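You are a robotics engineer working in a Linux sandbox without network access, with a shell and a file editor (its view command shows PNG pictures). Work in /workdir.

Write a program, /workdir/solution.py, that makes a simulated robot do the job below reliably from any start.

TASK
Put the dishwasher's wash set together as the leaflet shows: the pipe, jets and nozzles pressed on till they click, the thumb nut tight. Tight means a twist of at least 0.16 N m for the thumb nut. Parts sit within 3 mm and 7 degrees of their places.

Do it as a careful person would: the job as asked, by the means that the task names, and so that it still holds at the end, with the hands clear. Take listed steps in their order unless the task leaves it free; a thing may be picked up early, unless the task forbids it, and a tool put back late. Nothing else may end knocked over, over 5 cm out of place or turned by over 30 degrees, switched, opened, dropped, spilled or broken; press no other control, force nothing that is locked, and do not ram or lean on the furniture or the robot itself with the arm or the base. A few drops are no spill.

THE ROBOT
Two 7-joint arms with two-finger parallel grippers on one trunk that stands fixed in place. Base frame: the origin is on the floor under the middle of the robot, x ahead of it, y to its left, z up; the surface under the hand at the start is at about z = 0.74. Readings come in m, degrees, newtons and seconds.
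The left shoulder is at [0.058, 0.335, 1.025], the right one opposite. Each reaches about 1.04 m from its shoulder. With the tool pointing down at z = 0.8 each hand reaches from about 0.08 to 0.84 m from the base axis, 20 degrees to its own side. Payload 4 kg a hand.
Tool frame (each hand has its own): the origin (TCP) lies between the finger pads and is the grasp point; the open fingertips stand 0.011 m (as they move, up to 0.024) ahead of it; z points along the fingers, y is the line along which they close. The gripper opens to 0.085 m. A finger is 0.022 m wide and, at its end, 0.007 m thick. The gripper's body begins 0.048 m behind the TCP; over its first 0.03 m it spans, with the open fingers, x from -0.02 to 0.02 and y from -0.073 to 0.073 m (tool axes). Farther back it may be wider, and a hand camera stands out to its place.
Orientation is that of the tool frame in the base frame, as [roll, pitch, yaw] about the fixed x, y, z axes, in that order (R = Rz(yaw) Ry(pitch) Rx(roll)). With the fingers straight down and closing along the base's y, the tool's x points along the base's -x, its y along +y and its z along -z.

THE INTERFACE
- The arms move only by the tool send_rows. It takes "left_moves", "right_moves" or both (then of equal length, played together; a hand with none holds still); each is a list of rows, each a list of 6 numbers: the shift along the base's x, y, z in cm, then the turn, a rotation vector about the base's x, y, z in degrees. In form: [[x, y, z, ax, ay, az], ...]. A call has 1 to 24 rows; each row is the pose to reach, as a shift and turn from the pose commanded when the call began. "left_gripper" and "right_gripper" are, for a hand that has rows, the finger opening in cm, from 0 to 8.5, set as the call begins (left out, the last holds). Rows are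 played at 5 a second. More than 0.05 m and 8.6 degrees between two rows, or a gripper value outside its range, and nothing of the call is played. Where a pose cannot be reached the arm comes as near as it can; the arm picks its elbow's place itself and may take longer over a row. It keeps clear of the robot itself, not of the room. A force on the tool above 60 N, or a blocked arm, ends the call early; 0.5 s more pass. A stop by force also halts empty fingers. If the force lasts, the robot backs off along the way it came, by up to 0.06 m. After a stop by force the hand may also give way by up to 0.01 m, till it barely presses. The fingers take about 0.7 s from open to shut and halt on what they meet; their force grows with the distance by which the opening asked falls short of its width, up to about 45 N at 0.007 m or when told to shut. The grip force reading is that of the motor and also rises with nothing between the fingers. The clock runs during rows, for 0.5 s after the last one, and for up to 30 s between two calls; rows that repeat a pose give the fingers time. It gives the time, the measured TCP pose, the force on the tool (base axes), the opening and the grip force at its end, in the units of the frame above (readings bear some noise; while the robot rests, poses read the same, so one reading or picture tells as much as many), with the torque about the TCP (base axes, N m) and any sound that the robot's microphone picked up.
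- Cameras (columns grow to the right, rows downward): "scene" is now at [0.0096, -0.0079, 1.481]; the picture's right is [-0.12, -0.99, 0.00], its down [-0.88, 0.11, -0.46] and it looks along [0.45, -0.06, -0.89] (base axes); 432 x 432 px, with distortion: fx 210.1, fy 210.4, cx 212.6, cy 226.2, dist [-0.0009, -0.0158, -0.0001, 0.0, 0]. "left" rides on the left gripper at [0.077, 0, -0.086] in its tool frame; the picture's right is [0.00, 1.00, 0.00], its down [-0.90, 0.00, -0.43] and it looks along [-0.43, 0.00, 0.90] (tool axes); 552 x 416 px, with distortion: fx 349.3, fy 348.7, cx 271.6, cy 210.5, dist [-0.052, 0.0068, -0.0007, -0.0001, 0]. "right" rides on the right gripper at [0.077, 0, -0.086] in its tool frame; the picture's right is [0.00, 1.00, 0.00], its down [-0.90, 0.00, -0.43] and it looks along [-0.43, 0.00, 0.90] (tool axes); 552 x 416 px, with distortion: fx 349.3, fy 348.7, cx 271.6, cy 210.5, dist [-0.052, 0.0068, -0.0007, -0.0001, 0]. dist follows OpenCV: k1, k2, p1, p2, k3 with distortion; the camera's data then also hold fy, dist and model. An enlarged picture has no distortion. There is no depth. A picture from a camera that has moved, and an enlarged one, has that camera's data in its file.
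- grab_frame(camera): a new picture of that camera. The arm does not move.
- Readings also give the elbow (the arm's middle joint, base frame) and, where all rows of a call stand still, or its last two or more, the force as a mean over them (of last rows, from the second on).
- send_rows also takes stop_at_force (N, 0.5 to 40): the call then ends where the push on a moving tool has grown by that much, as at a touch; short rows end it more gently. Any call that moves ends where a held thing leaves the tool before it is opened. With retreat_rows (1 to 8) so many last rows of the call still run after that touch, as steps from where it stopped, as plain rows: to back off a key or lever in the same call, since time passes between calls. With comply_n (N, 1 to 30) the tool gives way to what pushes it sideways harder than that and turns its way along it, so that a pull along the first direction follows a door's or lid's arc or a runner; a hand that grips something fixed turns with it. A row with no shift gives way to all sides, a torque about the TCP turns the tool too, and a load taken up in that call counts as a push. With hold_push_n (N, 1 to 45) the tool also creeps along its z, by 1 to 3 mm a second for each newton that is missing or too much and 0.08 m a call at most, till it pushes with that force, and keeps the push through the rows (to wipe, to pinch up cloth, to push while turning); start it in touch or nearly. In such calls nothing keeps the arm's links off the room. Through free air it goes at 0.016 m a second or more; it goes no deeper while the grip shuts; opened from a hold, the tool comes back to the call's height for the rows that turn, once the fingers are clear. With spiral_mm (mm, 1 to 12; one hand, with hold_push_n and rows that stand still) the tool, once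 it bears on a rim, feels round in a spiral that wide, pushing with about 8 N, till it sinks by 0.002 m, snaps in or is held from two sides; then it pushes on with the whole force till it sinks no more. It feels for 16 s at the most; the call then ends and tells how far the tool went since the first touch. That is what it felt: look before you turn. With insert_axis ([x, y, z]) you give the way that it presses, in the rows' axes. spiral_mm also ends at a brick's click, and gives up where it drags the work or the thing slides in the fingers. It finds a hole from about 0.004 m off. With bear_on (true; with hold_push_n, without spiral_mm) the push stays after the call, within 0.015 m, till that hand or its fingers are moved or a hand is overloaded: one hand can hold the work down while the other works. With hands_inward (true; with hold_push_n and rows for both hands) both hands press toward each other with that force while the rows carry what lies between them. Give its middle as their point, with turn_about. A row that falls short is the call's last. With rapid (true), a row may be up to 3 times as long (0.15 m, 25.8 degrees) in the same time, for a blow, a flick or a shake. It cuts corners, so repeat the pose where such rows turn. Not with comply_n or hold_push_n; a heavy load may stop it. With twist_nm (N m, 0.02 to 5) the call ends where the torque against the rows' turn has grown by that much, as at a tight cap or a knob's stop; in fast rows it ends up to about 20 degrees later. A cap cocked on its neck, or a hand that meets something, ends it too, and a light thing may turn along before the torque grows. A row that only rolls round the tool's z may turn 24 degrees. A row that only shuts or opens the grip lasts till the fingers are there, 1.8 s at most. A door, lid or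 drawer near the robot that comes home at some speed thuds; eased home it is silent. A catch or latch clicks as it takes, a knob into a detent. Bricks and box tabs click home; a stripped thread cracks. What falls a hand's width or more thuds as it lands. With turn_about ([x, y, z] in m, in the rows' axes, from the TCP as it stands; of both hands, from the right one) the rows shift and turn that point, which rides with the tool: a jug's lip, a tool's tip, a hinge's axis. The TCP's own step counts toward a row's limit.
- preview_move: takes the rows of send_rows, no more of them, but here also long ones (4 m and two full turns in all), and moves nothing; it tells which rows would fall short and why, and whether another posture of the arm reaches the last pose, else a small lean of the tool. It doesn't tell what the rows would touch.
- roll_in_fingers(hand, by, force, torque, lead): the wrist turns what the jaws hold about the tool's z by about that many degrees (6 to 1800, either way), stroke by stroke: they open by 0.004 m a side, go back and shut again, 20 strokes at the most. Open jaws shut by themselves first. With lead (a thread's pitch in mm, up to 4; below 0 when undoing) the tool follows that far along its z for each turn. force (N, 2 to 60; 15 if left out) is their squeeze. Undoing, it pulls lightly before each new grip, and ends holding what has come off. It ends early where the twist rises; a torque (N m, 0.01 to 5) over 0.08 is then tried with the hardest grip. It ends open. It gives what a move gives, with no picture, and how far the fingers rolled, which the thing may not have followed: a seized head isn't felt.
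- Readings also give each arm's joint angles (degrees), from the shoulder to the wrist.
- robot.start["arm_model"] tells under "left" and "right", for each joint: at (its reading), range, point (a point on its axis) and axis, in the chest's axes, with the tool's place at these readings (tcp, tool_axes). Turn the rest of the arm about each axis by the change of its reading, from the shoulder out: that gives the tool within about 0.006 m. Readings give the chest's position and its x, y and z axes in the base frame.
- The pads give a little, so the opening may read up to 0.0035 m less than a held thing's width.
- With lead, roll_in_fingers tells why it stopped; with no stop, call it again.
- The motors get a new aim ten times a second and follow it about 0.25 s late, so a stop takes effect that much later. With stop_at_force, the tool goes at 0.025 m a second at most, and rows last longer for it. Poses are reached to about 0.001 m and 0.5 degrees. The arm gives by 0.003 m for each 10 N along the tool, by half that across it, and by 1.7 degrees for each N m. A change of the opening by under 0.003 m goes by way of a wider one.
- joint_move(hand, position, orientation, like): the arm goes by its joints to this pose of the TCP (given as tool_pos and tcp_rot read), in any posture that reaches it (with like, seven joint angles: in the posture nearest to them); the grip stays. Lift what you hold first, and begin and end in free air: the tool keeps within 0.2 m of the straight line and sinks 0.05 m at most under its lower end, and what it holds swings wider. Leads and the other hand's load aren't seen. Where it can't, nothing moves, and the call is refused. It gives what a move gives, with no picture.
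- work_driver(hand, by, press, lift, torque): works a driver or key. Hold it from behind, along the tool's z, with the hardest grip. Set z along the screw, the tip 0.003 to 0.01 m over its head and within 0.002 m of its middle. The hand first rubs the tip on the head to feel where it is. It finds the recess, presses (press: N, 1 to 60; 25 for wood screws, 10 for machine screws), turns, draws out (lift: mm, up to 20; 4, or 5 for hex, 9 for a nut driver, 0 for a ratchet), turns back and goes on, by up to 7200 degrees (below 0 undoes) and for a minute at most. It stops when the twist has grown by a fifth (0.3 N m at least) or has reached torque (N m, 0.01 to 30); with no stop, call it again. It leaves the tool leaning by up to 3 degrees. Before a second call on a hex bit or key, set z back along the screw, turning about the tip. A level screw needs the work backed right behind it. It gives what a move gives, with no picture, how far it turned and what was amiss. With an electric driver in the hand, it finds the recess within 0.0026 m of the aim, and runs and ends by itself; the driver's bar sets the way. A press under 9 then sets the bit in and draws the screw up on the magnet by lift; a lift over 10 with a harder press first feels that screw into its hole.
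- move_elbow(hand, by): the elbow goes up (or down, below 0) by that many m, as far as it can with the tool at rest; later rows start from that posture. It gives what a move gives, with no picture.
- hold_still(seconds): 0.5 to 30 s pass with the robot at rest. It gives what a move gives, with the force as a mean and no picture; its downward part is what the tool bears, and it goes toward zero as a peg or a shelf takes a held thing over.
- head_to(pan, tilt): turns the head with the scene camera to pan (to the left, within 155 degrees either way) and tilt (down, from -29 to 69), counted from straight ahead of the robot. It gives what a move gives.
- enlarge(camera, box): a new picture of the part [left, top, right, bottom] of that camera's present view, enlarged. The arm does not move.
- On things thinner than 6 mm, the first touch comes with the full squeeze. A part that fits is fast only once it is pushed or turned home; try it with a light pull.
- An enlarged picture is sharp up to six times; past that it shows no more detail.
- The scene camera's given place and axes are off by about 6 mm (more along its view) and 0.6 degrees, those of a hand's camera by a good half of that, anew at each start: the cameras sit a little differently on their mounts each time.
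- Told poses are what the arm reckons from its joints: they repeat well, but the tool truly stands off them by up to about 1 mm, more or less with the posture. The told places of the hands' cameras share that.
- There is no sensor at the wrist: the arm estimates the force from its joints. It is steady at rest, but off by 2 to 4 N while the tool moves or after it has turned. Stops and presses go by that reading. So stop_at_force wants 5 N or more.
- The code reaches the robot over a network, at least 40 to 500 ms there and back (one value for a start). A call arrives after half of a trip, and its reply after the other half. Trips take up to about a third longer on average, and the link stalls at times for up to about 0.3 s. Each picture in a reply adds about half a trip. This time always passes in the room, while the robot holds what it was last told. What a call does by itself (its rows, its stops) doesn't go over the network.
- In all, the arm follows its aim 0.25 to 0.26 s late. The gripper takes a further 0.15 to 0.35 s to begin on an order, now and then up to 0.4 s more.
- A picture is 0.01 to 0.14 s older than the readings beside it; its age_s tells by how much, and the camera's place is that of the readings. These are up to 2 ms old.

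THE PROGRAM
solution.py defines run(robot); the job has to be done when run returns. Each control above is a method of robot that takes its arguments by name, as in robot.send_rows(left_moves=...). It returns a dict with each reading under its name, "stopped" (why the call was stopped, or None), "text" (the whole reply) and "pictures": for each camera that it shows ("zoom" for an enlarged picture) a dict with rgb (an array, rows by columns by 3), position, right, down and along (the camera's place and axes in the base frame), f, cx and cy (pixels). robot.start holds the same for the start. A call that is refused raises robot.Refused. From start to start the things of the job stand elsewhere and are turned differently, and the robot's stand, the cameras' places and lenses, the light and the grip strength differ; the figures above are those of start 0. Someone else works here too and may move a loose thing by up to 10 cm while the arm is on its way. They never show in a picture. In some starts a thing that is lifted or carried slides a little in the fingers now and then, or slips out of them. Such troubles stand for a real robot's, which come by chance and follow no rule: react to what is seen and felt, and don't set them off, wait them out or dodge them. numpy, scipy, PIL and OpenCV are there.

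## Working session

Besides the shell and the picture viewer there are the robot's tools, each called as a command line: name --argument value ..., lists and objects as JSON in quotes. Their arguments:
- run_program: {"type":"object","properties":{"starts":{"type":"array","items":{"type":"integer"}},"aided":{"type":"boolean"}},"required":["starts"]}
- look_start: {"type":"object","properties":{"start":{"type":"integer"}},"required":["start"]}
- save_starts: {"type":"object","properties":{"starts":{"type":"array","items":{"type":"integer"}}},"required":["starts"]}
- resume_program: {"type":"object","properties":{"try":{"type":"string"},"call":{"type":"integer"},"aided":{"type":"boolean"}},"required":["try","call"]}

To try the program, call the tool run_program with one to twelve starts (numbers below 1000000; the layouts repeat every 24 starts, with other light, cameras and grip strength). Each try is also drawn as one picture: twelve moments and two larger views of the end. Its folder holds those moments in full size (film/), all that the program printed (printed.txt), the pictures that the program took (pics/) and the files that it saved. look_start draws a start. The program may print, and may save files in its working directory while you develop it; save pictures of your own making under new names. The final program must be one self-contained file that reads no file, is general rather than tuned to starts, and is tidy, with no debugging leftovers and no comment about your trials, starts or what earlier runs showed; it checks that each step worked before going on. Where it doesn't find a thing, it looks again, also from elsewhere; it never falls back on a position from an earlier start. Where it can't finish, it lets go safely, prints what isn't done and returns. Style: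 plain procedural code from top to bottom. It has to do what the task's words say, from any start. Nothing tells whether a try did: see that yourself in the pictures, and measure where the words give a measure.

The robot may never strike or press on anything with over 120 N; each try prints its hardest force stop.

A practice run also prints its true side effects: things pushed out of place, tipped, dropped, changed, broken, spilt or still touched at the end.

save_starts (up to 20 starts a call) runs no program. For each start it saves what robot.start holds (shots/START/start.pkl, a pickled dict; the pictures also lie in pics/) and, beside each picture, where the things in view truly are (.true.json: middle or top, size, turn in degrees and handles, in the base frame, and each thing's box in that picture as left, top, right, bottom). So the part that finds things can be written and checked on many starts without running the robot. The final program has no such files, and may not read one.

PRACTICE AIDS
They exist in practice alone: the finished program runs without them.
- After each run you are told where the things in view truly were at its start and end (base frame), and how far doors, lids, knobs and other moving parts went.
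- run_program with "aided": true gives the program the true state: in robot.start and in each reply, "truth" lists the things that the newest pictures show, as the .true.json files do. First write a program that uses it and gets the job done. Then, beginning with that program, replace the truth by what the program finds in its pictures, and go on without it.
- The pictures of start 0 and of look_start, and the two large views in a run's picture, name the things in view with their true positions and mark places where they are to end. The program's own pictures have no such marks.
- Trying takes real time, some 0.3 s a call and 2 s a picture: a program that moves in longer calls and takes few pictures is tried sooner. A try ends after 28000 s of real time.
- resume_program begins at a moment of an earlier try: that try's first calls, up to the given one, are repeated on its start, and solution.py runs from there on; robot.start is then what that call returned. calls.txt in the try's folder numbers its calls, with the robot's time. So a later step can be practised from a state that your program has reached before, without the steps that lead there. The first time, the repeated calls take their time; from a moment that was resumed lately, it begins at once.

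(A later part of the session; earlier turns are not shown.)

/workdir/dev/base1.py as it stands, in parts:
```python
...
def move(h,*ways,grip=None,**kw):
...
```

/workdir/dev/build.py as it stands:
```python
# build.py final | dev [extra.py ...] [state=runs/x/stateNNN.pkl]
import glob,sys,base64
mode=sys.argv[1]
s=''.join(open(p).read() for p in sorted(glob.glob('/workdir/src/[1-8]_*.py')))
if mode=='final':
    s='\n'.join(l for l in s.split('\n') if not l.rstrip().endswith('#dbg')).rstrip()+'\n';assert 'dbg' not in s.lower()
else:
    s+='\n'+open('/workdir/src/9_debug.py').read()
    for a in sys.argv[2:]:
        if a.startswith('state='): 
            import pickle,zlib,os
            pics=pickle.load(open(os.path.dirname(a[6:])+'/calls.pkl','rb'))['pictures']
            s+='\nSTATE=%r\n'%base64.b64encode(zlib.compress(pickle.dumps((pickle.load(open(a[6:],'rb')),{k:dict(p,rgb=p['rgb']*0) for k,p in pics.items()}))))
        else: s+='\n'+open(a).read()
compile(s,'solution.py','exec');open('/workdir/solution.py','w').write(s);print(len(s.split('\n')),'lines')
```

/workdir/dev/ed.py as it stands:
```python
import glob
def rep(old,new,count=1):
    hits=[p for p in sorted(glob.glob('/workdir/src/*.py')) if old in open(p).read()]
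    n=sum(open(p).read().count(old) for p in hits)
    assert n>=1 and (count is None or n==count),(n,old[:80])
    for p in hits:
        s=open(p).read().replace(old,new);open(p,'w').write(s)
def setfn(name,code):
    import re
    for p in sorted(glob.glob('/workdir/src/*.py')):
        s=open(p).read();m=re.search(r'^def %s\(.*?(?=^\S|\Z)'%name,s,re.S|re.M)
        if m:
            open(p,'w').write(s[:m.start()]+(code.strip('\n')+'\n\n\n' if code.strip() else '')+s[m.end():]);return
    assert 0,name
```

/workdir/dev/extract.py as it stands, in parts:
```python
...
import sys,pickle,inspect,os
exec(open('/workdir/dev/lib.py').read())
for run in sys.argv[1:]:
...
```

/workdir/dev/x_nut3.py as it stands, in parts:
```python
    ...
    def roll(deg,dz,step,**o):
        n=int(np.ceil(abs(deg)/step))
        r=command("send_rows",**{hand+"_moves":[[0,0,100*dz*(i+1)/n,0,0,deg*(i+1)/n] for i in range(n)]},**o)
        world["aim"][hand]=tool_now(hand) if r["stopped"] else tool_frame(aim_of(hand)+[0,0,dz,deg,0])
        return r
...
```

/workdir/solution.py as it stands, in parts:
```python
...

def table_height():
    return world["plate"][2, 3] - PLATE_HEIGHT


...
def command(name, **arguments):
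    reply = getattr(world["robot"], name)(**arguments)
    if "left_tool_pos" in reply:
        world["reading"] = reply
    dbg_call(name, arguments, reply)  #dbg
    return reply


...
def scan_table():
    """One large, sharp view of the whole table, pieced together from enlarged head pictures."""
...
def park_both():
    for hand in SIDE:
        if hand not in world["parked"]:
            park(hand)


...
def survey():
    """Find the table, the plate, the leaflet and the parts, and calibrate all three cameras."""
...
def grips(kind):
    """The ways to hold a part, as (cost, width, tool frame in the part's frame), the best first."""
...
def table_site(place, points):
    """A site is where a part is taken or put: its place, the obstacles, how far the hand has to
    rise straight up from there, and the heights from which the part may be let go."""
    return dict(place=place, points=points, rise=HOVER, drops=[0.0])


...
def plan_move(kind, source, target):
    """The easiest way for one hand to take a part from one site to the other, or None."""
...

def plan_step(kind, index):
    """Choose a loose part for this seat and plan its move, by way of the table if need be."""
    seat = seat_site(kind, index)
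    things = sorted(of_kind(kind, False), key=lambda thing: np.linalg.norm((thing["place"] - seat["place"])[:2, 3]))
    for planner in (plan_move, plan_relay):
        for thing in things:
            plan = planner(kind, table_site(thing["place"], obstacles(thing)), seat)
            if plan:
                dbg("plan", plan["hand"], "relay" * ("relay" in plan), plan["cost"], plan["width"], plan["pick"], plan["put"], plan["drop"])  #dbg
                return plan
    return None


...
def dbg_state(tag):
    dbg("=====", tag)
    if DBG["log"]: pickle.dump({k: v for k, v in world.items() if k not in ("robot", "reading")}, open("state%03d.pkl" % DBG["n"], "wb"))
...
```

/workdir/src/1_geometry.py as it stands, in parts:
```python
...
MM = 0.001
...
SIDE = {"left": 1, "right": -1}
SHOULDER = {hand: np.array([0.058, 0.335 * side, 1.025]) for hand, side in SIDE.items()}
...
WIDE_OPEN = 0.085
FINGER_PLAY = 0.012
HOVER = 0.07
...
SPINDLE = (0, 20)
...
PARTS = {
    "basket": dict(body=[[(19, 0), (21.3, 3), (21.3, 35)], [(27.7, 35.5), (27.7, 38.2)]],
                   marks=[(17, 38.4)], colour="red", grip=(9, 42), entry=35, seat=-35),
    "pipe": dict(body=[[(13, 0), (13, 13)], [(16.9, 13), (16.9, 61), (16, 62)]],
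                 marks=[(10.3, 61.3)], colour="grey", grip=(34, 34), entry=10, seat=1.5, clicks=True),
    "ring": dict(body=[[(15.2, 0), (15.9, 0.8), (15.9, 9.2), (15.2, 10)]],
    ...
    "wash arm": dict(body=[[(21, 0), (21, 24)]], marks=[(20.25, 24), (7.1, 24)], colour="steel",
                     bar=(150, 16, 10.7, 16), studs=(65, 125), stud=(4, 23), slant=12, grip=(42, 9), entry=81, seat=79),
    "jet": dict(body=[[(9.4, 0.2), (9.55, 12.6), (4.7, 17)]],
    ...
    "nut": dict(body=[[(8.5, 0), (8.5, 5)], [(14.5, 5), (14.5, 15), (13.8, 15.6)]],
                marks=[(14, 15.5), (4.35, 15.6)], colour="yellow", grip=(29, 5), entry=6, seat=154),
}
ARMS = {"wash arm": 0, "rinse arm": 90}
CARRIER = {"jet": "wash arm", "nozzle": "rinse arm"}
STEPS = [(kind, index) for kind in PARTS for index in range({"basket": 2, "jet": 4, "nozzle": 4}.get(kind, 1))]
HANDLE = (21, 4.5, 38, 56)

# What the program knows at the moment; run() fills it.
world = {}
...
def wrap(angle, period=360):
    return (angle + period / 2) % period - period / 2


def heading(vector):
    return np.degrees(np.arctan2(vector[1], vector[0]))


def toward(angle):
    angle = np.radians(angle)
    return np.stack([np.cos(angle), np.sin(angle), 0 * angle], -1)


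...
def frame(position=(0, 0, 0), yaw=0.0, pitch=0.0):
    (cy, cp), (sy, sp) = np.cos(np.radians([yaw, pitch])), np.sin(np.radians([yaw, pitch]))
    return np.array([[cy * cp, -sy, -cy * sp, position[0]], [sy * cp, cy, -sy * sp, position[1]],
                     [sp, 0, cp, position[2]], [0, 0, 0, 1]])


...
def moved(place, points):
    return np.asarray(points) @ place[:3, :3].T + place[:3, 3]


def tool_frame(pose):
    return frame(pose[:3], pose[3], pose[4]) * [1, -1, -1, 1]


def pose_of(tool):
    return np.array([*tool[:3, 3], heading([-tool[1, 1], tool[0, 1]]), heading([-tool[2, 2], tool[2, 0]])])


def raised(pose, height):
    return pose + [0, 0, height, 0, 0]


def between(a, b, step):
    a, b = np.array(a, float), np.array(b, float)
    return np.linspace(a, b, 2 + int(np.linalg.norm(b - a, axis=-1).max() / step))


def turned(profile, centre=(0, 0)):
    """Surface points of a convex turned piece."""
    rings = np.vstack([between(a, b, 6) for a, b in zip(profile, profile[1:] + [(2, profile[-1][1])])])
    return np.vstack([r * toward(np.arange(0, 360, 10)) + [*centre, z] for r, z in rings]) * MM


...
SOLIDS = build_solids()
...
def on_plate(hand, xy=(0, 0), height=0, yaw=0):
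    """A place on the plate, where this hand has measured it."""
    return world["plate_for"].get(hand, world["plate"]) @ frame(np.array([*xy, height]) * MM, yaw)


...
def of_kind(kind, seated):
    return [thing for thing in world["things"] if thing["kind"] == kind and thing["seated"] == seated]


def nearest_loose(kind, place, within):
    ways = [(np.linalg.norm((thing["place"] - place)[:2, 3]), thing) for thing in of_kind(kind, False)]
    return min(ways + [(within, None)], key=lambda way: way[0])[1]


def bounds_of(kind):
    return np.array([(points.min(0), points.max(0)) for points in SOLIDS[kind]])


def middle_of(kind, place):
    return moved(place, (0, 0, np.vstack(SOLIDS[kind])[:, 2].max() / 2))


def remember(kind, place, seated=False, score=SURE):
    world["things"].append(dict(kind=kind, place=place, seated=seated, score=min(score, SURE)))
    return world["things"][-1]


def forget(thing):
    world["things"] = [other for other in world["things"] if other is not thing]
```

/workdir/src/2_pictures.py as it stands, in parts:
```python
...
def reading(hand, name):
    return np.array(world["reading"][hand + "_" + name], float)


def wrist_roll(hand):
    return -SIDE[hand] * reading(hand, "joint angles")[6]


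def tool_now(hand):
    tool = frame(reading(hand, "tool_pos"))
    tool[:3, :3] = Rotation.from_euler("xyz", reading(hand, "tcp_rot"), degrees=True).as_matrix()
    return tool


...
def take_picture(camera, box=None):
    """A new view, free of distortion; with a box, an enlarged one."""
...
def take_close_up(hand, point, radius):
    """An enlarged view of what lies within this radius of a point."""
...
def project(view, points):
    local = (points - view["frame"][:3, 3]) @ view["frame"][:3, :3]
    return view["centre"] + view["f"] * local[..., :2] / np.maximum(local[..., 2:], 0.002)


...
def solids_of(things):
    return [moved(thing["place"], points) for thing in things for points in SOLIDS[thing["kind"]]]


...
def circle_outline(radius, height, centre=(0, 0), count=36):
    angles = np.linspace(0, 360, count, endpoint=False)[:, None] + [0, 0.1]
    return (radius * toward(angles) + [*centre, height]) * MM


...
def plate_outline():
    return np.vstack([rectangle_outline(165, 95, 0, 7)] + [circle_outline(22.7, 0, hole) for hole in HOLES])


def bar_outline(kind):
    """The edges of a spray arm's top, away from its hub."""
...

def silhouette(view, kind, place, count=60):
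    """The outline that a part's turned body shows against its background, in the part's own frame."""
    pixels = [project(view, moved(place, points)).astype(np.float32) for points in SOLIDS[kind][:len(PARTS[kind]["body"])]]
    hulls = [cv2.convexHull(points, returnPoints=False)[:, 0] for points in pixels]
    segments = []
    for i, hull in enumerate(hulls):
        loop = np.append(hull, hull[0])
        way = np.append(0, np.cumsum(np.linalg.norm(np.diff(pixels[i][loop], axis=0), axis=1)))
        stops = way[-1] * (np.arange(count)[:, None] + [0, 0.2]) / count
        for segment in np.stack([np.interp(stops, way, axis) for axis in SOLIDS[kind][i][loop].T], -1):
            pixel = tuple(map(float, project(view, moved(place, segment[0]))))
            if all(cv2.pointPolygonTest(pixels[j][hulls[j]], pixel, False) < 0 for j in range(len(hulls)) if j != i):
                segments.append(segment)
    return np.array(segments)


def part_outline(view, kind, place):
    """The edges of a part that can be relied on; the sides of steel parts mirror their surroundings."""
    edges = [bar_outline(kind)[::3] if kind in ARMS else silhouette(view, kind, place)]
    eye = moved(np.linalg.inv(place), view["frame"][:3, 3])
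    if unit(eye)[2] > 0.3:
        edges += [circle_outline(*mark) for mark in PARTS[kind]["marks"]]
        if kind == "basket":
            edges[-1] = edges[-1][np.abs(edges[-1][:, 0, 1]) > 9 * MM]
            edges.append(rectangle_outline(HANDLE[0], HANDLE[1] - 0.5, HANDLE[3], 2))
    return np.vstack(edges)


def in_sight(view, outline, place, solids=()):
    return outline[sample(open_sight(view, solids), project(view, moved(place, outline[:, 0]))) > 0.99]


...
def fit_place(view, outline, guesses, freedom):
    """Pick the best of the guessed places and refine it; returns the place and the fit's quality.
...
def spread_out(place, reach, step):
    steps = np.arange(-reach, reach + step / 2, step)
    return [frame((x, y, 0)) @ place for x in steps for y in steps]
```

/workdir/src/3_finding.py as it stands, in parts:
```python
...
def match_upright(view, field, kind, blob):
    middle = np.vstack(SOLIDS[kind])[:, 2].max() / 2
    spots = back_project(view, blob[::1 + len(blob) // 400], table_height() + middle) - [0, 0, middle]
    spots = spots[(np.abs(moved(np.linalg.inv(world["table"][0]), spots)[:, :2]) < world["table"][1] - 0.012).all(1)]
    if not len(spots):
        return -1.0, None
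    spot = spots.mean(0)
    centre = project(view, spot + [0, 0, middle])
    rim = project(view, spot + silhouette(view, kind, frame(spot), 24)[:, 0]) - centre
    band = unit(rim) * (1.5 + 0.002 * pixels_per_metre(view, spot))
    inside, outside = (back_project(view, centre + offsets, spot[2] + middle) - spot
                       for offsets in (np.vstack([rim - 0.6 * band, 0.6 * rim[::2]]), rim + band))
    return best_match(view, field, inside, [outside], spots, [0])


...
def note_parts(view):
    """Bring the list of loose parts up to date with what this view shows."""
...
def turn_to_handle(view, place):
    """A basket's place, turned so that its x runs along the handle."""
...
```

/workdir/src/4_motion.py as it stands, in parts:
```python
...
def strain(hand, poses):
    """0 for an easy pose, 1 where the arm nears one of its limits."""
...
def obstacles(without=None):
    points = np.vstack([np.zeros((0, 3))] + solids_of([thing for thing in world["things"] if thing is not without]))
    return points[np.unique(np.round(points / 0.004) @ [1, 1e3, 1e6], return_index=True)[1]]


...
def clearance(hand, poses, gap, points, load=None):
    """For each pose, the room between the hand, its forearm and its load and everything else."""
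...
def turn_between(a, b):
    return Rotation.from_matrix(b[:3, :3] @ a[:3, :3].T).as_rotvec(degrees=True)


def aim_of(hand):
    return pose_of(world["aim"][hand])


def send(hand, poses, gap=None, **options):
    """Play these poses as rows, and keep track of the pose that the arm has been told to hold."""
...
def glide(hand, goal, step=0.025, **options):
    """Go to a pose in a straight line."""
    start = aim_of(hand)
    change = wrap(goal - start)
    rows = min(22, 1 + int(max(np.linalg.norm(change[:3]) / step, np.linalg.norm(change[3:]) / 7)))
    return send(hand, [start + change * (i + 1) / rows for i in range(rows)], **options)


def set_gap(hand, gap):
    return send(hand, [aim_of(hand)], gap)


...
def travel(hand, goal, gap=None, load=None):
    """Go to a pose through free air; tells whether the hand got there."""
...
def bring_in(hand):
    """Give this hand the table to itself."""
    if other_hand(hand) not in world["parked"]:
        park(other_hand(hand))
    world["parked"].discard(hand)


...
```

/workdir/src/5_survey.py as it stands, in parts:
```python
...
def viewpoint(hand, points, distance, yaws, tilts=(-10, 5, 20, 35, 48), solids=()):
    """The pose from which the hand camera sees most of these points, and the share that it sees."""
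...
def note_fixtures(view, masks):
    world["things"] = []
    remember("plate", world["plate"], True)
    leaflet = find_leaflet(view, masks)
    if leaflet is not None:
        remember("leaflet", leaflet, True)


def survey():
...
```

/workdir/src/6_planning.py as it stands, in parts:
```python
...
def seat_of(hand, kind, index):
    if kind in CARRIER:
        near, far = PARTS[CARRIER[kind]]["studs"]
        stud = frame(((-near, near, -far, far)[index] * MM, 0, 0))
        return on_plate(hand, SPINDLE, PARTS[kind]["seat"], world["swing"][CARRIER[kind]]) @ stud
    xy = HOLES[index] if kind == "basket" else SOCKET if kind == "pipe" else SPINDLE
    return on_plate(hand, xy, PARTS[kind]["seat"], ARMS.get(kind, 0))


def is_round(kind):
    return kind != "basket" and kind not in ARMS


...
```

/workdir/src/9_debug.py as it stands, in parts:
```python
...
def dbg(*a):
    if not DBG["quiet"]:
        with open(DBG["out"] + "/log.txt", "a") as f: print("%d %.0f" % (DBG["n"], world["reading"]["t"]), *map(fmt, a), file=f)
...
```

View /tmp/a.png

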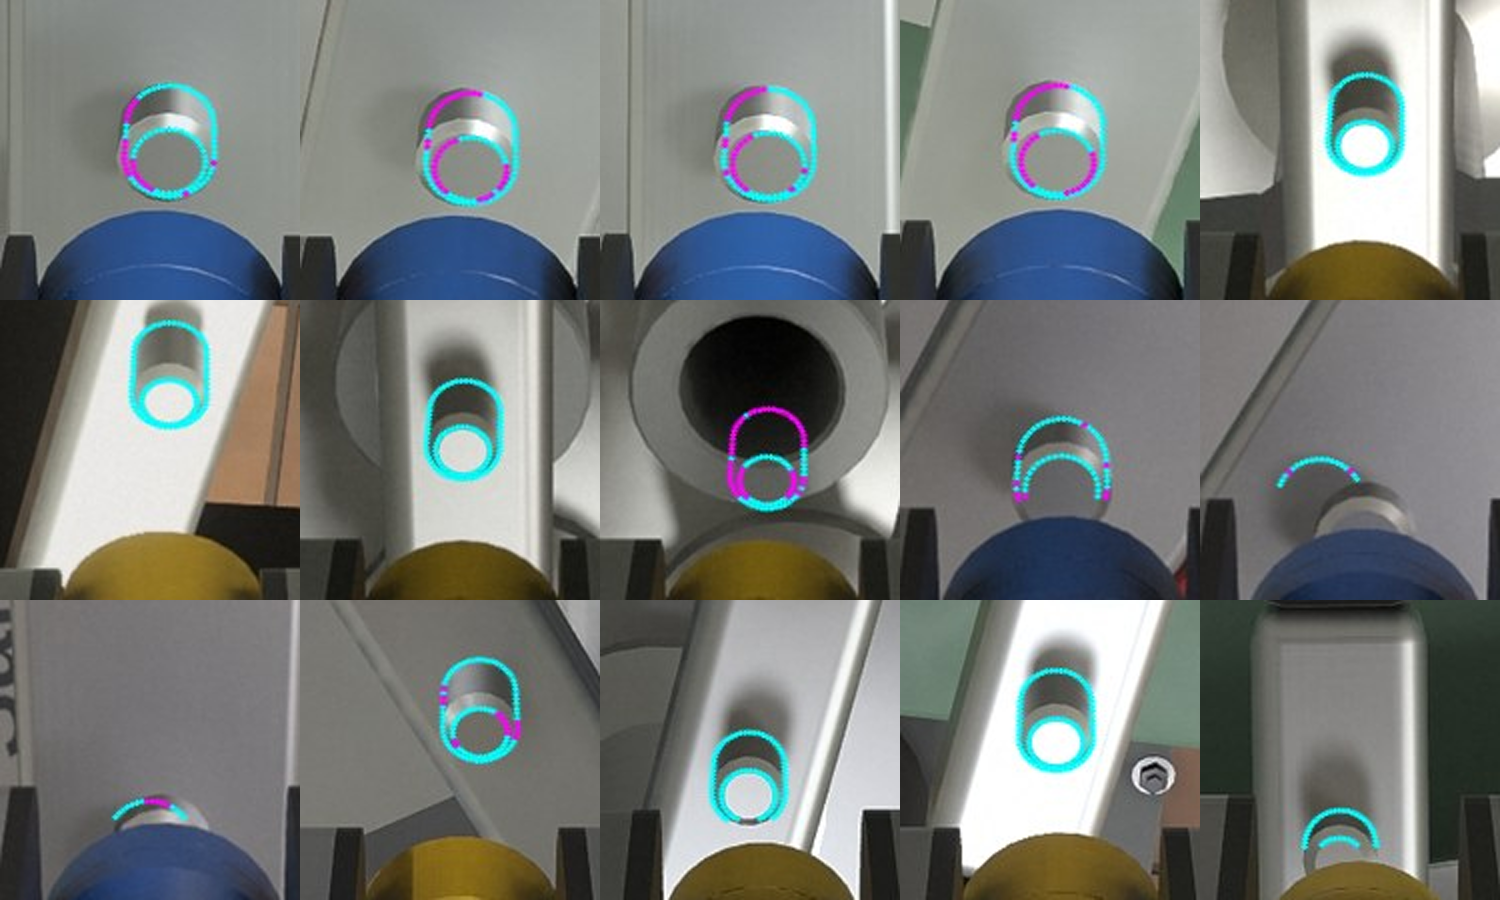

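```bash
cd /workdir && cat > /tmp/e.py <<'E'
import sys;sys.path.insert(0,'/workdir/dev')
from ed import *
rep("stud=(4, 23)","stud=(4.5, 23)")
rep("grip=(29, 5), entry=6, seat=154","grip=(29, 5), entry=7, seat=153")
rep("HANDLE = (21, 4.5, 38, 56)\n","HANDLE = (21, 4.5, 38, 56)\nNUT_TRAVEL, NUT_PITCH, NUT_TWIST = 7 * MM, 1.25 * MM, 0.35\n")
setfn("silhouette",'''
def silhouette(view, pieces, place, count=60):
    """The outline that these convex pieces show against their background, in their own frame."""
    pixels = [project(view, moved(place, points)).astype(np.float32) for points in pieces]
    hulls = [cv2.convexHull(points, returnPoints=False)[:, 0] for points in pixels]
    segments = []
    for i, hull in enumerate(hulls):
        loop = np.append(hull, hull[0])
        way = np.append(0, np.cumsum(np.linalg.norm(np.diff(pixels[i][loop], axis=0), axis=1)))
        stops = way[-1] * (np.arange(count)[:, None] + [0, 0.2]) / count
        for segment in np.stack([np.interp(stops, way, axis) for axis in pieces[i][loop].T], -1):
            pixel = tuple(map(float, project(view, moved(place, segment[0]))))
            if all(cv2.pointPolygonTest(pixels[j][hulls[j]], pixel, False) < 0 for j in range(len(hulls)) if j != i):
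                segments.append(segment)
    return np.array(segments)


def stud_outline(view, kind, seat):
    """The edges of the stud on which a jet or nozzle sits."""
    radius, height = PARTS[CARRIER[kind]]["stud"][0], PARTS[kind]["entry"]
    profile = [(radius, 0), (radius, height - 0.8), (radius - 0.8, height)]
    return np.vstack([silhouette(view, [turned(profile)], seat), circle_outline(*profile[-1])])
''')
rep("silhouette(view, kind, place)]","silhouette(view, body_of(kind), place)]")
rep("silhouette(view, kind, frame(spot), 24)","silhouette(view, body_of(kind), frame(spot), 24)")
rep('''def bounds_of(kind):''','''def body_of(kind):
    return SOLIDS[kind][:len(PARTS[kind]["body"])]


def radius_of(kind):
    return max(radius for profile in PARTS[kind]["body"] for radius, _ in profile) * MM


def bounds_of(kind):''')
rep("return on_plate(hand, xy, PARTS[kind][\"seat\"], ARMS.get(kind, 0))","return on_plate(hand, xy, PARTS[kind][\"seat\"], world[\"swing\"].get(kind, 0))")
rep('''def is_round(kind):''','''def note_seated():
    """Put the seated parts where the plate and the swing of the arms have them now."""
    world["things"] = [thing for thing in world["things"] if not thing["seated"] or thing["kind"] not in PARTS]
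    for kind, index in world["done"]:
        remember(kind, seat_of(None, kind, index), True)
    world["needed"] = {kind: sum(step[0] == kind for step in STEPS if step not in world["done"]) for kind in PARTS}


def is_round(kind):''')
rep('''        remember("leaflet", leaflet, True)
''','''        remember("leaflet", leaflet, True)
    note_seated()
''')
E
python /tmp/e.py
cat > src/7_handling.py <<'E'
# ---------------------------------------------------------------- measuring parts closely

def fit_part(view, kind, guesses, freedom, solids=()):
    """Like fit_place, for a part whose outline depends on where it is."""
    place, quality = guesses[len(guesses) // 2], 0.0
    for _ in range(2):
        place, quality = fit_place(view, in_sight(view, part_outline(view, kind, place), place, solids), guesses, freedom)
    return place, quality


def seated_above(height):
    """What stands higher than this on the plate, and so may hide things."""
    return [points[points[:, 2] > height] for points in solids_of([thing for thing in world["things"] if thing["seated"]])]


def measure_loose(hand, kind, place):
    """The exact place of the loose part that is thought to be here, or None if it isn't."""
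    view = take_close_up(hand, middle_of(kind, place), radius_of(kind) + (0.04 if kind in ARMS else 0.025))
    freedom, solids = [0.002, 0.002, 0, 0, 0, 0 if is_round(kind) else 3], seated_above(middle_of(kind, place)[2])
    place, quality = fit_part(view, kind, spread_out(place, 0.012, 0.001), freedom, solids)
    if kind == "basket":
        place, quality = fit_part(view, kind, [turn_to_handle(view, place)], freedom, solids)
    dbg("measured", kind, place, quality)  #dbg
    return place if quality > 0.55 else None


def measure_held(hand, load):
    """Note how the part sits in the fingers, where it may have slid; returns the view, or None."""
    tool, kind = tool_now(hand), load["kind"]
    place = tool @ load["hold"]
    view = take_close_up(hand, middle_of(kind, place), radius_of(kind) + 0.02)
    guesses = [frame((0, 0, z * MM)) @ place @ frame((x * MM, 0, 0)) for z in np.roll(np.arange(-26, 5), -11) for x in range(-2, 3)]
    seen, quality = fit_part(view, kind, guesses, [0.001, 0.0005, 0.001, 0, 2, 0])
    dbg("held", kind, (np.linalg.inv(place) @ seen)[:3, 3] * 1000, turn_between(frame(), np.linalg.inv(place) @ seen)[1], quality)  #dbg
    if quality < 0.55:
        return None
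    load["hold"] = np.linalg.inv(tool) @ seen
    return dict(view, robot=view["robot"] + solids_of([dict(kind=kind, place=seen)]))


def note_swing(hand, kind, direction):
    """Note that a spray arm points this way, as this hand's camera sees it."""
    world["swing"][kind] += wrap(heading(direction) - heading(on_plate(hand)[:, 0]) - world["swing"][kind], 180)
    note_seated()


def measure_stud(view, kind, index):
    """The seat of a jet or nozzle as this close view shows it, or None."""
    hand = view["camera"]
    seat = seat_of(hand, kind, index)
    outline = in_sight(view, stud_outline(view, kind, seat), seat)
    guesses = [seat @ frame((x * MM, y * MM, 0)) for x in np.arange(-1.5, 1.6, 0.5) for y in np.arange(-10, 10.1, 0.4)]
    place, quality = fit_place(view, outline, guesses, [0.001, 0.001, 0, 0, 0, 0])
    dbg("stud", len(outline), np.linalg.inv(seat) @ place, quality)  #dbg
    if quality < 0.65 or len(outline) < 60:
        return None
    note_swing(hand, CARRIER[kind], (place - on_plate(hand, SPINDLE))[:, 3])
    return place


def measure_plate(hand, load):
    """Where this hand finds the plate in the arm's present posture, or None if it isn't there."""
    view, plate = take_picture(hand), on_plate(hand)
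    solids = seated_above(plate[2, 3] + 0.001) + solids_of([dict(kind=load["kind"], place=tool_now(hand) @ load["hold"])])
    outline = in_sight(view, plate_outline(), plate, solids)
    place, quality = fit_place(view, outline, [plate], [0.0005, 0.0005, 0.0003, 0, 0, 0.15])
    dbg("plate", len(outline), np.linalg.inv(plate) @ place, quality)  #dbg
    return plate if len(outline) < 20 else place if quality > 0.55 else None


def measure_swing(hand, kind, load=None):
    """Look at a spray arm from above and note how it has turned on the spindle; tells whether that worked."""
    bring_in(hand)
    place = seat_of(hand, kind, 0)
    carried = of_kind(kind, True) + [thing for thing in world["things"] if thing["seated"] and CARRIER.get(thing["kind"]) == kind]
    for yaws in (wrist_roll(hand) / 2 + np.array([-30, 0, 30]), (-90, 90)):
        score, pose = viewpoint(hand, moved(place, bar_outline(kind)[:, 0]), 0.3, yaws)
        if score < 0 or not travel(hand, pose, None if load else WIDE_OPEN, load):
            continue
        view = take_picture(hand)
        outline = [bar_outline(kind)[::2]]
        for thing in carried[1:]:
            outline.append(moved(np.linalg.inv(carried[0]["place"]) @ thing["place"], part_outline(view, thing["kind"], thing["place"])[::2]))
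        guesses = [place @ frame(yaw=yaw) for yaw in np.arange(-90, 90, 0.3)]
        seen, _ = fit_place(view, np.vstack(outline), guesses, [0, 0, 0, 0, 0, 1])
        outline = in_sight(view, np.vstack(outline), seen, seated_above(place[2, 3] + 0.04))
        seen, quality = fit_place(view, outline, [seen], [0.0005, 0.0005, 0.0005, 0, 0, 1])
        dbg("swing", kind, len(outline), np.linalg.inv(place) @ seen, quality)  #dbg
        if quality > 0.55:
            note_swing(hand, kind, seen[:, 0])
            return True
    return False


def measure_height(hand, kind, index):
    """How far above its seat a part is, or None if it doesn't show there."""
    seat, entry = seat_of(hand, kind, index), PARTS[kind]["entry"]
    view = take_close_up(hand, middle_of(kind, seat), radius_of(kind) + 0.025 + entry * MM / 3)
    hub = on_plate(hand, SPINDLE)
    swings = np.arange(-12, 12.1, 0.4) if kind in ARMS or kind in CARRIER else [0]
    heights = np.arange(-10 if kind == "nut" else -2, entry + 3)
    guesses = [hub @ frame((0, 0, z * MM), swing) @ np.linalg.inv(hub) @ seat
               for z in np.roll(heights, len(heights) // 2 + heights[0]) for swing in swings]
    freedom = [0.0004, 0.001 if kind in CARRIER else 0.0004, 0.002, 0, 0, 0 if is_round(kind) else 3]
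    hiding = [] if kind == "nut" else seated_above(moved(seat, bounds_of(kind)[:, 1])[:, 2].max() + 0.002)
    place, quality = fit_part(view, kind, guesses, freedom, hiding)
    dbg("seated", kind, (np.linalg.inv(seat) @ place), quality)  #dbg
    if quality < 0.6:
        return None
    if kind in ARMS or kind in CARRIER:
        note_swing(hand, CARRIER.get(kind, kind), place[:, 0] if kind in ARMS else (place - hub)[:, 3])
    return place[2, 3] - seat[2, 3]


# ---------------------------------------------------------------- handling parts

def holds(hand, width):
    return abs(reading(hand, "finger_gap") - width + 0.001) < 0.0035


def height_above(hand, pose):
    return reading(hand, "tool_pos")[2] - pose[2]


def grip_at(hand, pose, width):
    """Lower the open hand from above to this pose and shut it; tells whether it holds that width."""
    way = between(raised(pose, max(0.0, height_above(hand, pose) - 0.015)), pose, 0.02)
    if not send(hand, way, width + FINGER_PLAY, stop_at_force=12)["stopped"]:
        set_gap(hand, 0)
    dbg("gripped", (tool_now(hand)[:3, 3] - pose[:3]) * 1000, reading(hand, "finger_gap") * 1000, reading(hand, "wrist_force"))  #dbg
    return holds(hand, width)


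def let_go(hand, width, rise):
    set_gap(hand, width + FINGER_PLAY)
    glide(hand, raised(aim_of(hand), rise))


def pick_up(kind, plan):
    """Look at the part closely, grip it and lift it; returns the load, or None."""
    hand, width, expected = plan["hand"], plan["width"], plan["source"]["place"]
    bring_in(hand)
    if not travel(hand, raised(plan["pick"], HOVER), min(WIDE_OPEN, width + 0.04)):
        return None
    note_parts(take_picture(hand))
    thing = nearest_loose(kind, expected, 0.02)
    place = measure_loose(hand, kind, thing["place"]) if thing else None
    if place is None:
        forget(thing)
        return None
    turn = 0 if is_round(kind) else wrap(heading(place[:, 0]) - heading(expected[:, 0]), 180)
    thing["place"] = place = frame(place[:3, 3], heading(expected[:, 0]) + turn)
    pose = pose_of(place @ np.linalg.inv(expected) @ tool_frame(plan["pick"]))
    if abs(turn) > 8 or strain(hand, pose) > 1.05 or clearance(hand, [pose], width + FINGER_PLAY, obstacles(thing)) < 0.002:
        return None
    if not grip_at(hand, pose, width):
        let_go(hand, max(width, reading(hand, "finger_gap") - FINGER_PLAY / 2), HOVER)
        return None
    forget(thing)
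    if is_round(kind):
        place = frame(place[:3, 3], pose[3])
    load = dict(kind=kind, width=width, hold=np.linalg.inv(tool_now(hand)) @ place)
    load["hold"][1, 3] = 0
    glide(hand, raised(pose, HOVER))
    return load


def pose_for(load, place, near):
    """The hand's pose, close to the planned one, that brings its load to this place."""
    grip = np.linalg.inv(load["hold"])
    spin = wrap(near[3] - pose_of(place @ grip)[3])
    spin = spin if is_round(load["kind"]) else 180 * round(spin / 180)
    pose = pose_of(place @ frame(yaw=spin) @ grip)
    pose[:3] += (place - tool_frame(pose) @ load["hold"])[:3, 3]
    return pose


def carry(hand, load, pose):
    """Take the load to a pose through free air; tells whether it got there."""
    return holds(hand, load["width"]) and travel(hand, pose, load=load) and holds(hand, load["width"])


def set_down(hand, load, place, near):
    pose = pose_for(load, place, near)
    if carry(hand, load, raised(pose, HOVER)):
        glide(hand, raised(pose, -0.001), stop_at_force=8)
        let_go(hand, load["width"], HOVER)
        remember(load["kind"], place)


def push_home(hand, kind, goal, drop, attempt):
    """Lower the held part into its seat, feeling round if it lands on a rim; tells whether it went in."""
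    clicks, entry = PARTS[kind].get("clicks"), PARTS[kind]["entry"] * MM

    def went_in(reply):
        dbg("pushed", (reading(hand, "tool_pos") - goal[:3]) * 1000, "drop", drop * 1000, reply.get("heard"))  #dbg
        if clicks:
            return any(sound in str(reply.get("heard")) for sound in ("snap", "click"))
        return height_above(hand, goal) < drop + max(0.003, entry / 4)

    start, above = aim_of(hand), raised(goal, entry + 0.008)
    way = [*between(start, start + wrap(above - start), [0.02] and 1)[1:], above]
    way += list(between(above, raised(goal, -0.02 if clicks else drop - 0.001), 0.02))
    if went_in(send(hand, way, stop_at_force=13 + attempt if clicks else 9)):
        return True
    if kind in CARRIER or reading(hand, "finger_gap") < 0.003:
        return False
    return went_in(send(hand, [aim_of(hand)] * 2, hold_push_n=14 if clicks else 9, spiral_mm=3, insert_axis=[0, 0, -1]))


def put_on(plan, load, index):
    """Carry the part to its seat and push it home; the hand keeps hold of it."""
    hand, kind, rise = plan["hand"], load["kind"], plan["target"]["rise"]
    for attempt, aside in enumerate([0, 0, 0.8, -0.8, 1.5, -1.5] if kind in CARRIER else [0, 1, -1]):
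        hover = raised(pose_for(load, seat_of(hand, kind, index), plan["put"]), rise)
        if kind in CARRIER:
            hover[:3] -= toward(hover[3]) * (0.002 + rise * np.tan(np.radians(max(0, hover[4]))))
        view = carry(hand, load, hover) and measure_held(hand, load)
        if not view:
            return False
        if kind in CARRIER:
            seat = measure_stud(view, kind, index)
            if seat is None:
                measure_swing(hand, CARRIER[kind], load)
                continue
        else:
            plate = measure_plate(hand, load)
            if plate is None:
                world["plate_for"].clear()
                return False
            seat = plate @ np.linalg.inv(on_plate(hand)) @ seat_of(hand, kind, index)
        if push_home(hand, kind, pose_for(load, frame(aside * MM * toward(hover[3])) @ seat, hover), plan["drop"], attempt):
            return True
        glide(hand, raised(aim_of(hand), hover[2] - aim_of(hand)[2]))
    return False


def leave_seated(plan, load, index):
    """Let go of the part in its seat and look at it; one that hangs on its way down is pushed on."""
    hand, kind = plan["hand"], load["kind"]
    home = pose_for(load, seat_of(hand, kind, index), aim_of(hand))
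    for _ in range(3):
        let_go(hand, load["width"], max(0.05, plan["target"]["rise"]) - height_above(hand, home))
        height = measure_height(hand, kind, index)
        if height is None or height < 0.004 or PARTS[kind].get("clicks"):
            return True
        if grip_at(hand, raised(home, max(height, plan["drop"])), load["width"]):
            send(hand, [aim_of(hand)] * 2, hold_push_n=9, spiral_mm=2, insert_axis=[0, 0, -1])
    return False


def straighten(kind):
    """Turn a spray arm, by one of its jets or nozzles, to where the leaflet has it."""
    arm = CARRIER[kind]
    for _ in range(3):
        hand = min(SIDE, key=lambda hand: np.linalg.norm(SHOULDER[hand] - world["plate"][:3, 3]) + 0.1 * (hand in world["parked"]))
        if not measure_swing(hand, arm):
            break
        turn = wrap(ARMS[arm] - world["swing"][arm], 180)
        dbg("STRAIGHTEN", arm, turn)  #dbg
        plan = plan_swing(kind, turn) if abs(turn) > 1 else None
        if plan is None:
            break
        hand, poses = plan
        bring_in(hand)
        width = PARTS[kind]["grip"][0] * MM
        if travel(hand, raised(poses[0], 0.04), width + FINGER_PLAY):
            if grip_at(hand, poses[0], width):
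                send(hand, [*poses[1:], poses[-1]], stop_at_force=12)
            let_go(hand, width, 0.04)
    return abs(wrap(ARMS[arm] - world["swing"][arm], 180)) < 7


def tighten_nut():
    """Screw the nut down stroke by stroke; tells whether it is down and has taken the full twist."""
    plan = plan_strokes()
    if plan is None:
        return False
    hand, poses = plan
    width = PARTS["nut"]["grip"][0] * MM
    lead = np.linspace(0, STROKE_STEP * (len(poses) - 1) / 360 * NUT_PITCH, len(poses))
    bring_in(hand)
    if not travel(hand, raised(poses[0], 0.04), width + FINGER_PLAY):
        return False
    height, jams = 0.0, 0
    for _ in range(int(2 * NUT_TRAVEL / lead[-1])):
        seen = measure_height(hand, "nut", 0)
        height = max(height - lead[-1], -NUT_TRAVEL) if seen is None else seen
        stroke = [raised(pose, height - sunk - 0.001) for pose, sunk in zip(poses, lead)]
        if not grip_at(hand, raised(poses[0], height), width):
            break
        while len(stroke) > 1 and send(hand, stroke[1:], twist_nm=NUT_TWIST)["stopped"]:
            done = np.argmin([abs(wrap(pose[3] - aim_of(hand)[3])) for pose in stroke])
            stroke = stroke[max(1, done):]
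            if resists_twist(hand):
                jams += 1
                break
        set_gap(hand, width + FINGER_PLAY)
        if jams:
            break
        send(hand, [raised(pose, height - lead[-1]) for pose in poses[-2::-1]])
    height = measure_height(hand, "nut", 0)
    dbg("NUT", jams, height)  #dbg
    let_go(hand, width, 0.05)
    return jams > 0 and (height is None or height < 0.002 - NUT_TRAVEL)


def resists_twist(hand):
    """Twist the gripped nut on slowly, twice; tells whether the full twist came up both times."""
    hub = on_plate(hand, SPINDLE)
    for _ in range(2):
        poses = [pose_of(hub @ frame(yaw=-yaw) @ np.linalg.inv(hub) @ world["aim"][hand]) for yaw in range(1, 9)]
        if "torque" not in str(send(hand, poses, twist_nm=NUT_TWIST)["stopped"]):
            return False
    return True


E
```

```text
(no output)
```

```bash
cd /workdir && cat > /tmp/e.py <<'E'
import sys;sys.path.insert(0,'/workdir/dev')
from ed import *
setfn("glide",'''
def straight(start, goal, step=0.025):
    """The rows of a straight move."""
    change = wrap(goal - start)
    rows = 1 + int(max(np.linalg.norm(change[:3]) / step, np.linalg.norm(change[3:]) / 7))
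    return [start + change * (i + 1) / rows for i in range(rows)]


def glide(hand, goal, **options):
    return send(hand, straight(aim_of(hand), goal), **options)


def swing_hand(hand, by, step=7.6, sink=0.0, **options):
    """Turn the hand about the spindle."""
    shares = np.linspace(0, 1, 2 + min(23, int(abs(by) / step)))[1:]
    return send(hand, [pose_of(about_spindle(hand, by * share, -sink * share) @ world["aim"][hand]) for share in shares], **options)
''')
rep('''def table_height():''','''def about_spindle(hand, turn, rise=0.0):
    """The motion that turns things about the spindle."""
    return on_plate(hand, SPINDLE) @ frame((0, 0, rise), turn) @ np.linalg.inv(on_plate(hand, SPINDLE))


def table_height():''')
setfn("obstacles",'''
def obstacles(*without):
    things = [thing for thing in world["things"] if not any(thing is other for other in without)]
    points = np.vstack([np.zeros((0, 3))] + solids_of(things))
    return points[np.unique(np.round(points / 0.004) @ [1, 1e3, 1e6], return_index=True)[1]]
''')
rep('''def plan_step(kind, index):''','''def plan_swing(kind):
    """A grip on one of the outer jets or nozzles, by which its arm can be turned, or None."""
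    sites = [table_site(thing["place"], obstacles(thing, *of_kind(CARRIER[kind], True))) for thing in of_kind(kind, True)[2:]]
    return min(filter(None, [plan_move(kind, site, site) for site in sites]), key=lambda plan: plan["cost"], default=None)


def plan_strokes():
    """The hand, the first pose and the sweep of the longest strokes that turn the nut, or None."""
    points, plans = obstacles(*of_kind("nut", True)), []
    for hand in SIDE:
        for cost, width, grip in grips("nut"):
            poses = np.array([pose_of(seat_of(hand, "nut", 0) @ frame(yaw=-yaw) @ grip) for yaw in range(0, 360, 5)])
            effort = np.maximum(strain(hand, poses), strain(hand, raised(poses, 0.04)))
            effort += clearance(hand, poses, width + FINGER_PLAY, points) < 0.003
            for sweep in (45, 90, 135, 180):
                worst = np.max([np.roll(effort, -i) for i in range(sweep // 5 + 3)], axis=0)
                if worst.min() < 0.9:
                    plans.append((cost + 2 * worst.min() + 300 / sweep + (hand in world["parked"]), hand, poses[worst.argmin()], sweep))
    return min(plans, key=lambda plan: plan[0])[1:] if plans else None


def plan_step(kind, index):''')
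setfn("measure_swing",'''
def measure_swing(view, arm):
    """Note how far a spray arm has turned on the spindle; tells whether the view shows that."""
    hand, outline = view["camera"], [bar_outline(arm)[::2]]
    place = seat_of(hand, arm, 0)
    for kind, index in world["done"]:
        if CARRIER.get(kind) == arm:
            seat = seat_of(hand, kind, index)
            outline.append(moved(np.linalg.inv(place) @ seat, part_outline(view, kind, seat)[::2]))
    seen, _ = fit_place(view, np.vstack(outline), [place @ frame(yaw=yaw) for yaw in np.arange(-90, 90, 0.3)], [0, 0, 0, 0, 0, 1])
    outline = in_sight(view, np.vstack(outline), seen, seated_above(place[2, 3] + 0.04))
    seen, quality = fit_place(view, outline, [seen], [0.0005, 0.0005, 0.0005, 0, 0, 1])
    dbg("swing", arm, len(outline), np.linalg.inv(place) @ seen, quality)  #dbg
    if quality > 0.6:
        note_swing(hand, arm, seen[:, 0])
    return quality > 0.6


def look_at_arms(hand, arms, load=None):
    """Measure the swing of these spray arms from above; tells whether that worked."""
    bring_in(hand)
    points = np.vstack([moved(seat_of(hand, arm, 0), bar_outline(arm)[:, 0]) for arm in arms])
    for yaws in (wrist_roll(hand) / 2 + np.array([-30, 0, 30]), (-120, -60, 60, 120)):
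        score, pose = viewpoint(hand, points, 0.28, yaws)
        if score > 0 and travel(hand, pose, None if load else WIDE_OPEN, load):
            view = take_picture(hand)
            if all([measure_swing(view, arm) for arm in arms]):
                return True
    return False
''')
rep("measure_swing(hand, CARRIER[kind], load)","look_at_arms(hand, [CARRIER[kind]], load)")
rep('''    hub = on_plate(hand, SPINDLE)
    swings =''','''    swings =''')
rep("hub @ frame((0, 0, z * MM), swing) @ np.linalg.inv(hub) @ seat","about_spindle(hand, swing, z * MM) @ seat")
rep("else (place - hub)[:, 3])","else (place - on_plate(hand, SPINDLE))[:, 3])")
rep('''    start, above = aim_of(hand), raised(goal, entry + 0.008)
    way = [*between(start, start + wrap(above - start), [0.02] and 1)[1:], above]
    way += list(between(above, raised(goal, -0.02 if clicks else drop - 0.001), 0.02))
''','''    above, bottom = raised(goal, entry + 0.008), raised(goal, -0.02 if clicks else drop - 0.001)
    way = [*straight(aim_of(hand), above), above, *straight(above, bottom)]
''')
rep('''    way = between(raised(pose, max(0.0, height_above(hand, pose) - 0.015)), pose, 0.02)
''','''    above = raised(pose, 0.75 * height_above(hand, pose))
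    way = straight(aim_of(hand), above) + straight(above, pose)
''')
rep('''    for _ in range(3):
        let_go(hand, load["width"], max''','''    if kind in CARRIER:
        glide(hand, raised(aim_of(hand), home[2] - aim_of(hand)[2]))
    for _ in range(3):
        let_go(hand, load["width"], max''')
setfn("straighten",'''
def straighten_arms():
    """Turn the spray arms, by a jet or a nozzle, to where the leaflet has them; tells whether they are there."""
    for attempt in range(8):
        hand = min(world["plate_for"], key=lambda hand: np.linalg.norm(SHOULDER[hand] - world["plate"][:3, 3]) + 0.1 * (hand in world["parked"]))
        seen = look_at_arms(hand, list(ARMS)[::-1])
        turns = {kind: wrap(ARMS[arm] - world["swing"][arm], 180) for kind, arm in CARRIER.items()}
        dbg("STRAIGHTEN", *turns.values())  #dbg
        plans = [(kind, plan_swing(kind)) for kind in turns if seen and abs(turns[kind]) > 0.7 + 0.1 * attempt]
        kind, plan = next((pair for pair in plans if pair[1]), (None, None))
        if plan is None:
            break
        hand, width = plan["hand"], plan["width"]
        bring_in(hand)
        if travel(hand, raised(plan["pick"], 0.04), width + FINGER_PLAY):
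            if grip_at(hand, plan["pick"], width):
                swing_hand(hand, np.clip(turns[kind], -25, 25), 2, stop_at_force=12)
            let_go(hand, width, 0.04)
    return all(abs(turn) < 7 for turn in turns.values())
''')
setfn("resists_twist",'')
setfn("tighten_nut",'''
def turn_nut(hand, first, sweep):
    """One stroke with the nut in the fingers; tells whether it took the full twist, and took it twice more."""
    for _ in range(4):
        left = sweep / 2 + wrap(aim_of(hand)[3] - first[3] + sweep / 2)
        if left < 3 or not swing_hand(hand, -left, sink=left / 360 * NUT_PITCH + 0.0007, twist_nm=NUT_TWIST)["stopped"]:
            break
        if all("torque" in str(swing_hand(hand, -8, 1.2, twist_nm=NUT_TWIST)["stopped"]) for _ in range(2)):
            return True
    return False


def tighten_nut():
    """Screw the nut down stroke by stroke; tells whether it is all the way down and tight."""
    plan = plan_strokes()
    dbg("strokes", *(plan or []))  #dbg
    if plan is None:
        return False
    hand, first, sweep = plan
    width, lead = PARTS["nut"]["grip"][0] * MM, sweep / 360 * NUT_PITCH
    bring_in(hand)
    if not travel(hand, raised(first, 0.04), width + FINGER_PLAY):
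        return False
    height, tight = 0.0, False
    for _ in range(int(2 * NUT_TRAVEL / lead)):
        if not grip_at(hand, raised(first, height), width):
            break
        tight = turn_nut(hand, first, sweep)
        set_gap(hand, width + FINGER_PLAY)
        seen = measure_height(hand, "nut", 0)
        height = max(height - lead if seen is None else seen, -NUT_TRAVEL)
        if tight:
            break
        swing_hand(hand, sweep / 2 - wrap(aim_of(hand)[3] - first[3] + sweep / 2))
    dbg("NUT", tight, height * 1000)  #dbg
    let_go(hand, width, 0.04)
    return tight and height < 0.0025 - NUT_TRAVEL
''')
E
python /tmp/e.py
cat > src/8_job.py <<'E'
# ---------------------------------------------------------------- the job

def begin(robot):
    world.update(robot=robot, reading=robot.start, things=[], done=[], parked=set(), plate_for={}, swing=dict(ARMS),
                 correction={camera: np.zeros(9) for camera in ("scene", *SIDE)})
    world["aim"] = {hand: tool_now(hand) for hand in SIDE}


def search(kind):
    park_both()
    note_parts(scan_table())


def mount(kind, index):
    """Bring a part of this kind into its seat; tells whether it sits there."""
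    for _ in range(8):
        if not world["plate_for"] and not survey():
            return False
        plan = plan_step(kind, index)
        if plan is None:
            search(kind)
            continue
        hand, load = plan["hand"], pick_up(kind, plan)
        if load is None:
            continue
        if plan.get("relay"):
            set_down(hand, load, plan["target"]["place"], plan["put"])
        elif put_on(plan, load, index):
            return leave_seated(plan, load, index)
        elif holds(hand, load["width"]):
            set_down(hand, load, plan["source"]["place"], plan["pick"])
        else:
            dbg("DROPPED", kind, pose_of(tool_now(hand)))  #dbg
            command("hold_still", seconds=1)
            take_picture(hand)
            search(kind)
    return False


def run(robot):
    begin(robot)
    for kind, index in STEPS:
        dbg_state((kind, index))  #dbg
        if not mount(kind, index):
            print("not done", kind, index)
            break
        world["done"].append((kind, index))
        note_seated()
    else:
        dbg_state("tighten")  #dbg
        print("tight", tighten_nut())
        dbg_state("straighten")  #dbg
        print("straight", straighten_arms())
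    park_both()
    dbg_state("end")  #dbg
E
python dev/build.py dev; python -m pyflakes solution.py 2>&1 | head
```

```text
1641 lines
python3.13: No module named pyflakes
```

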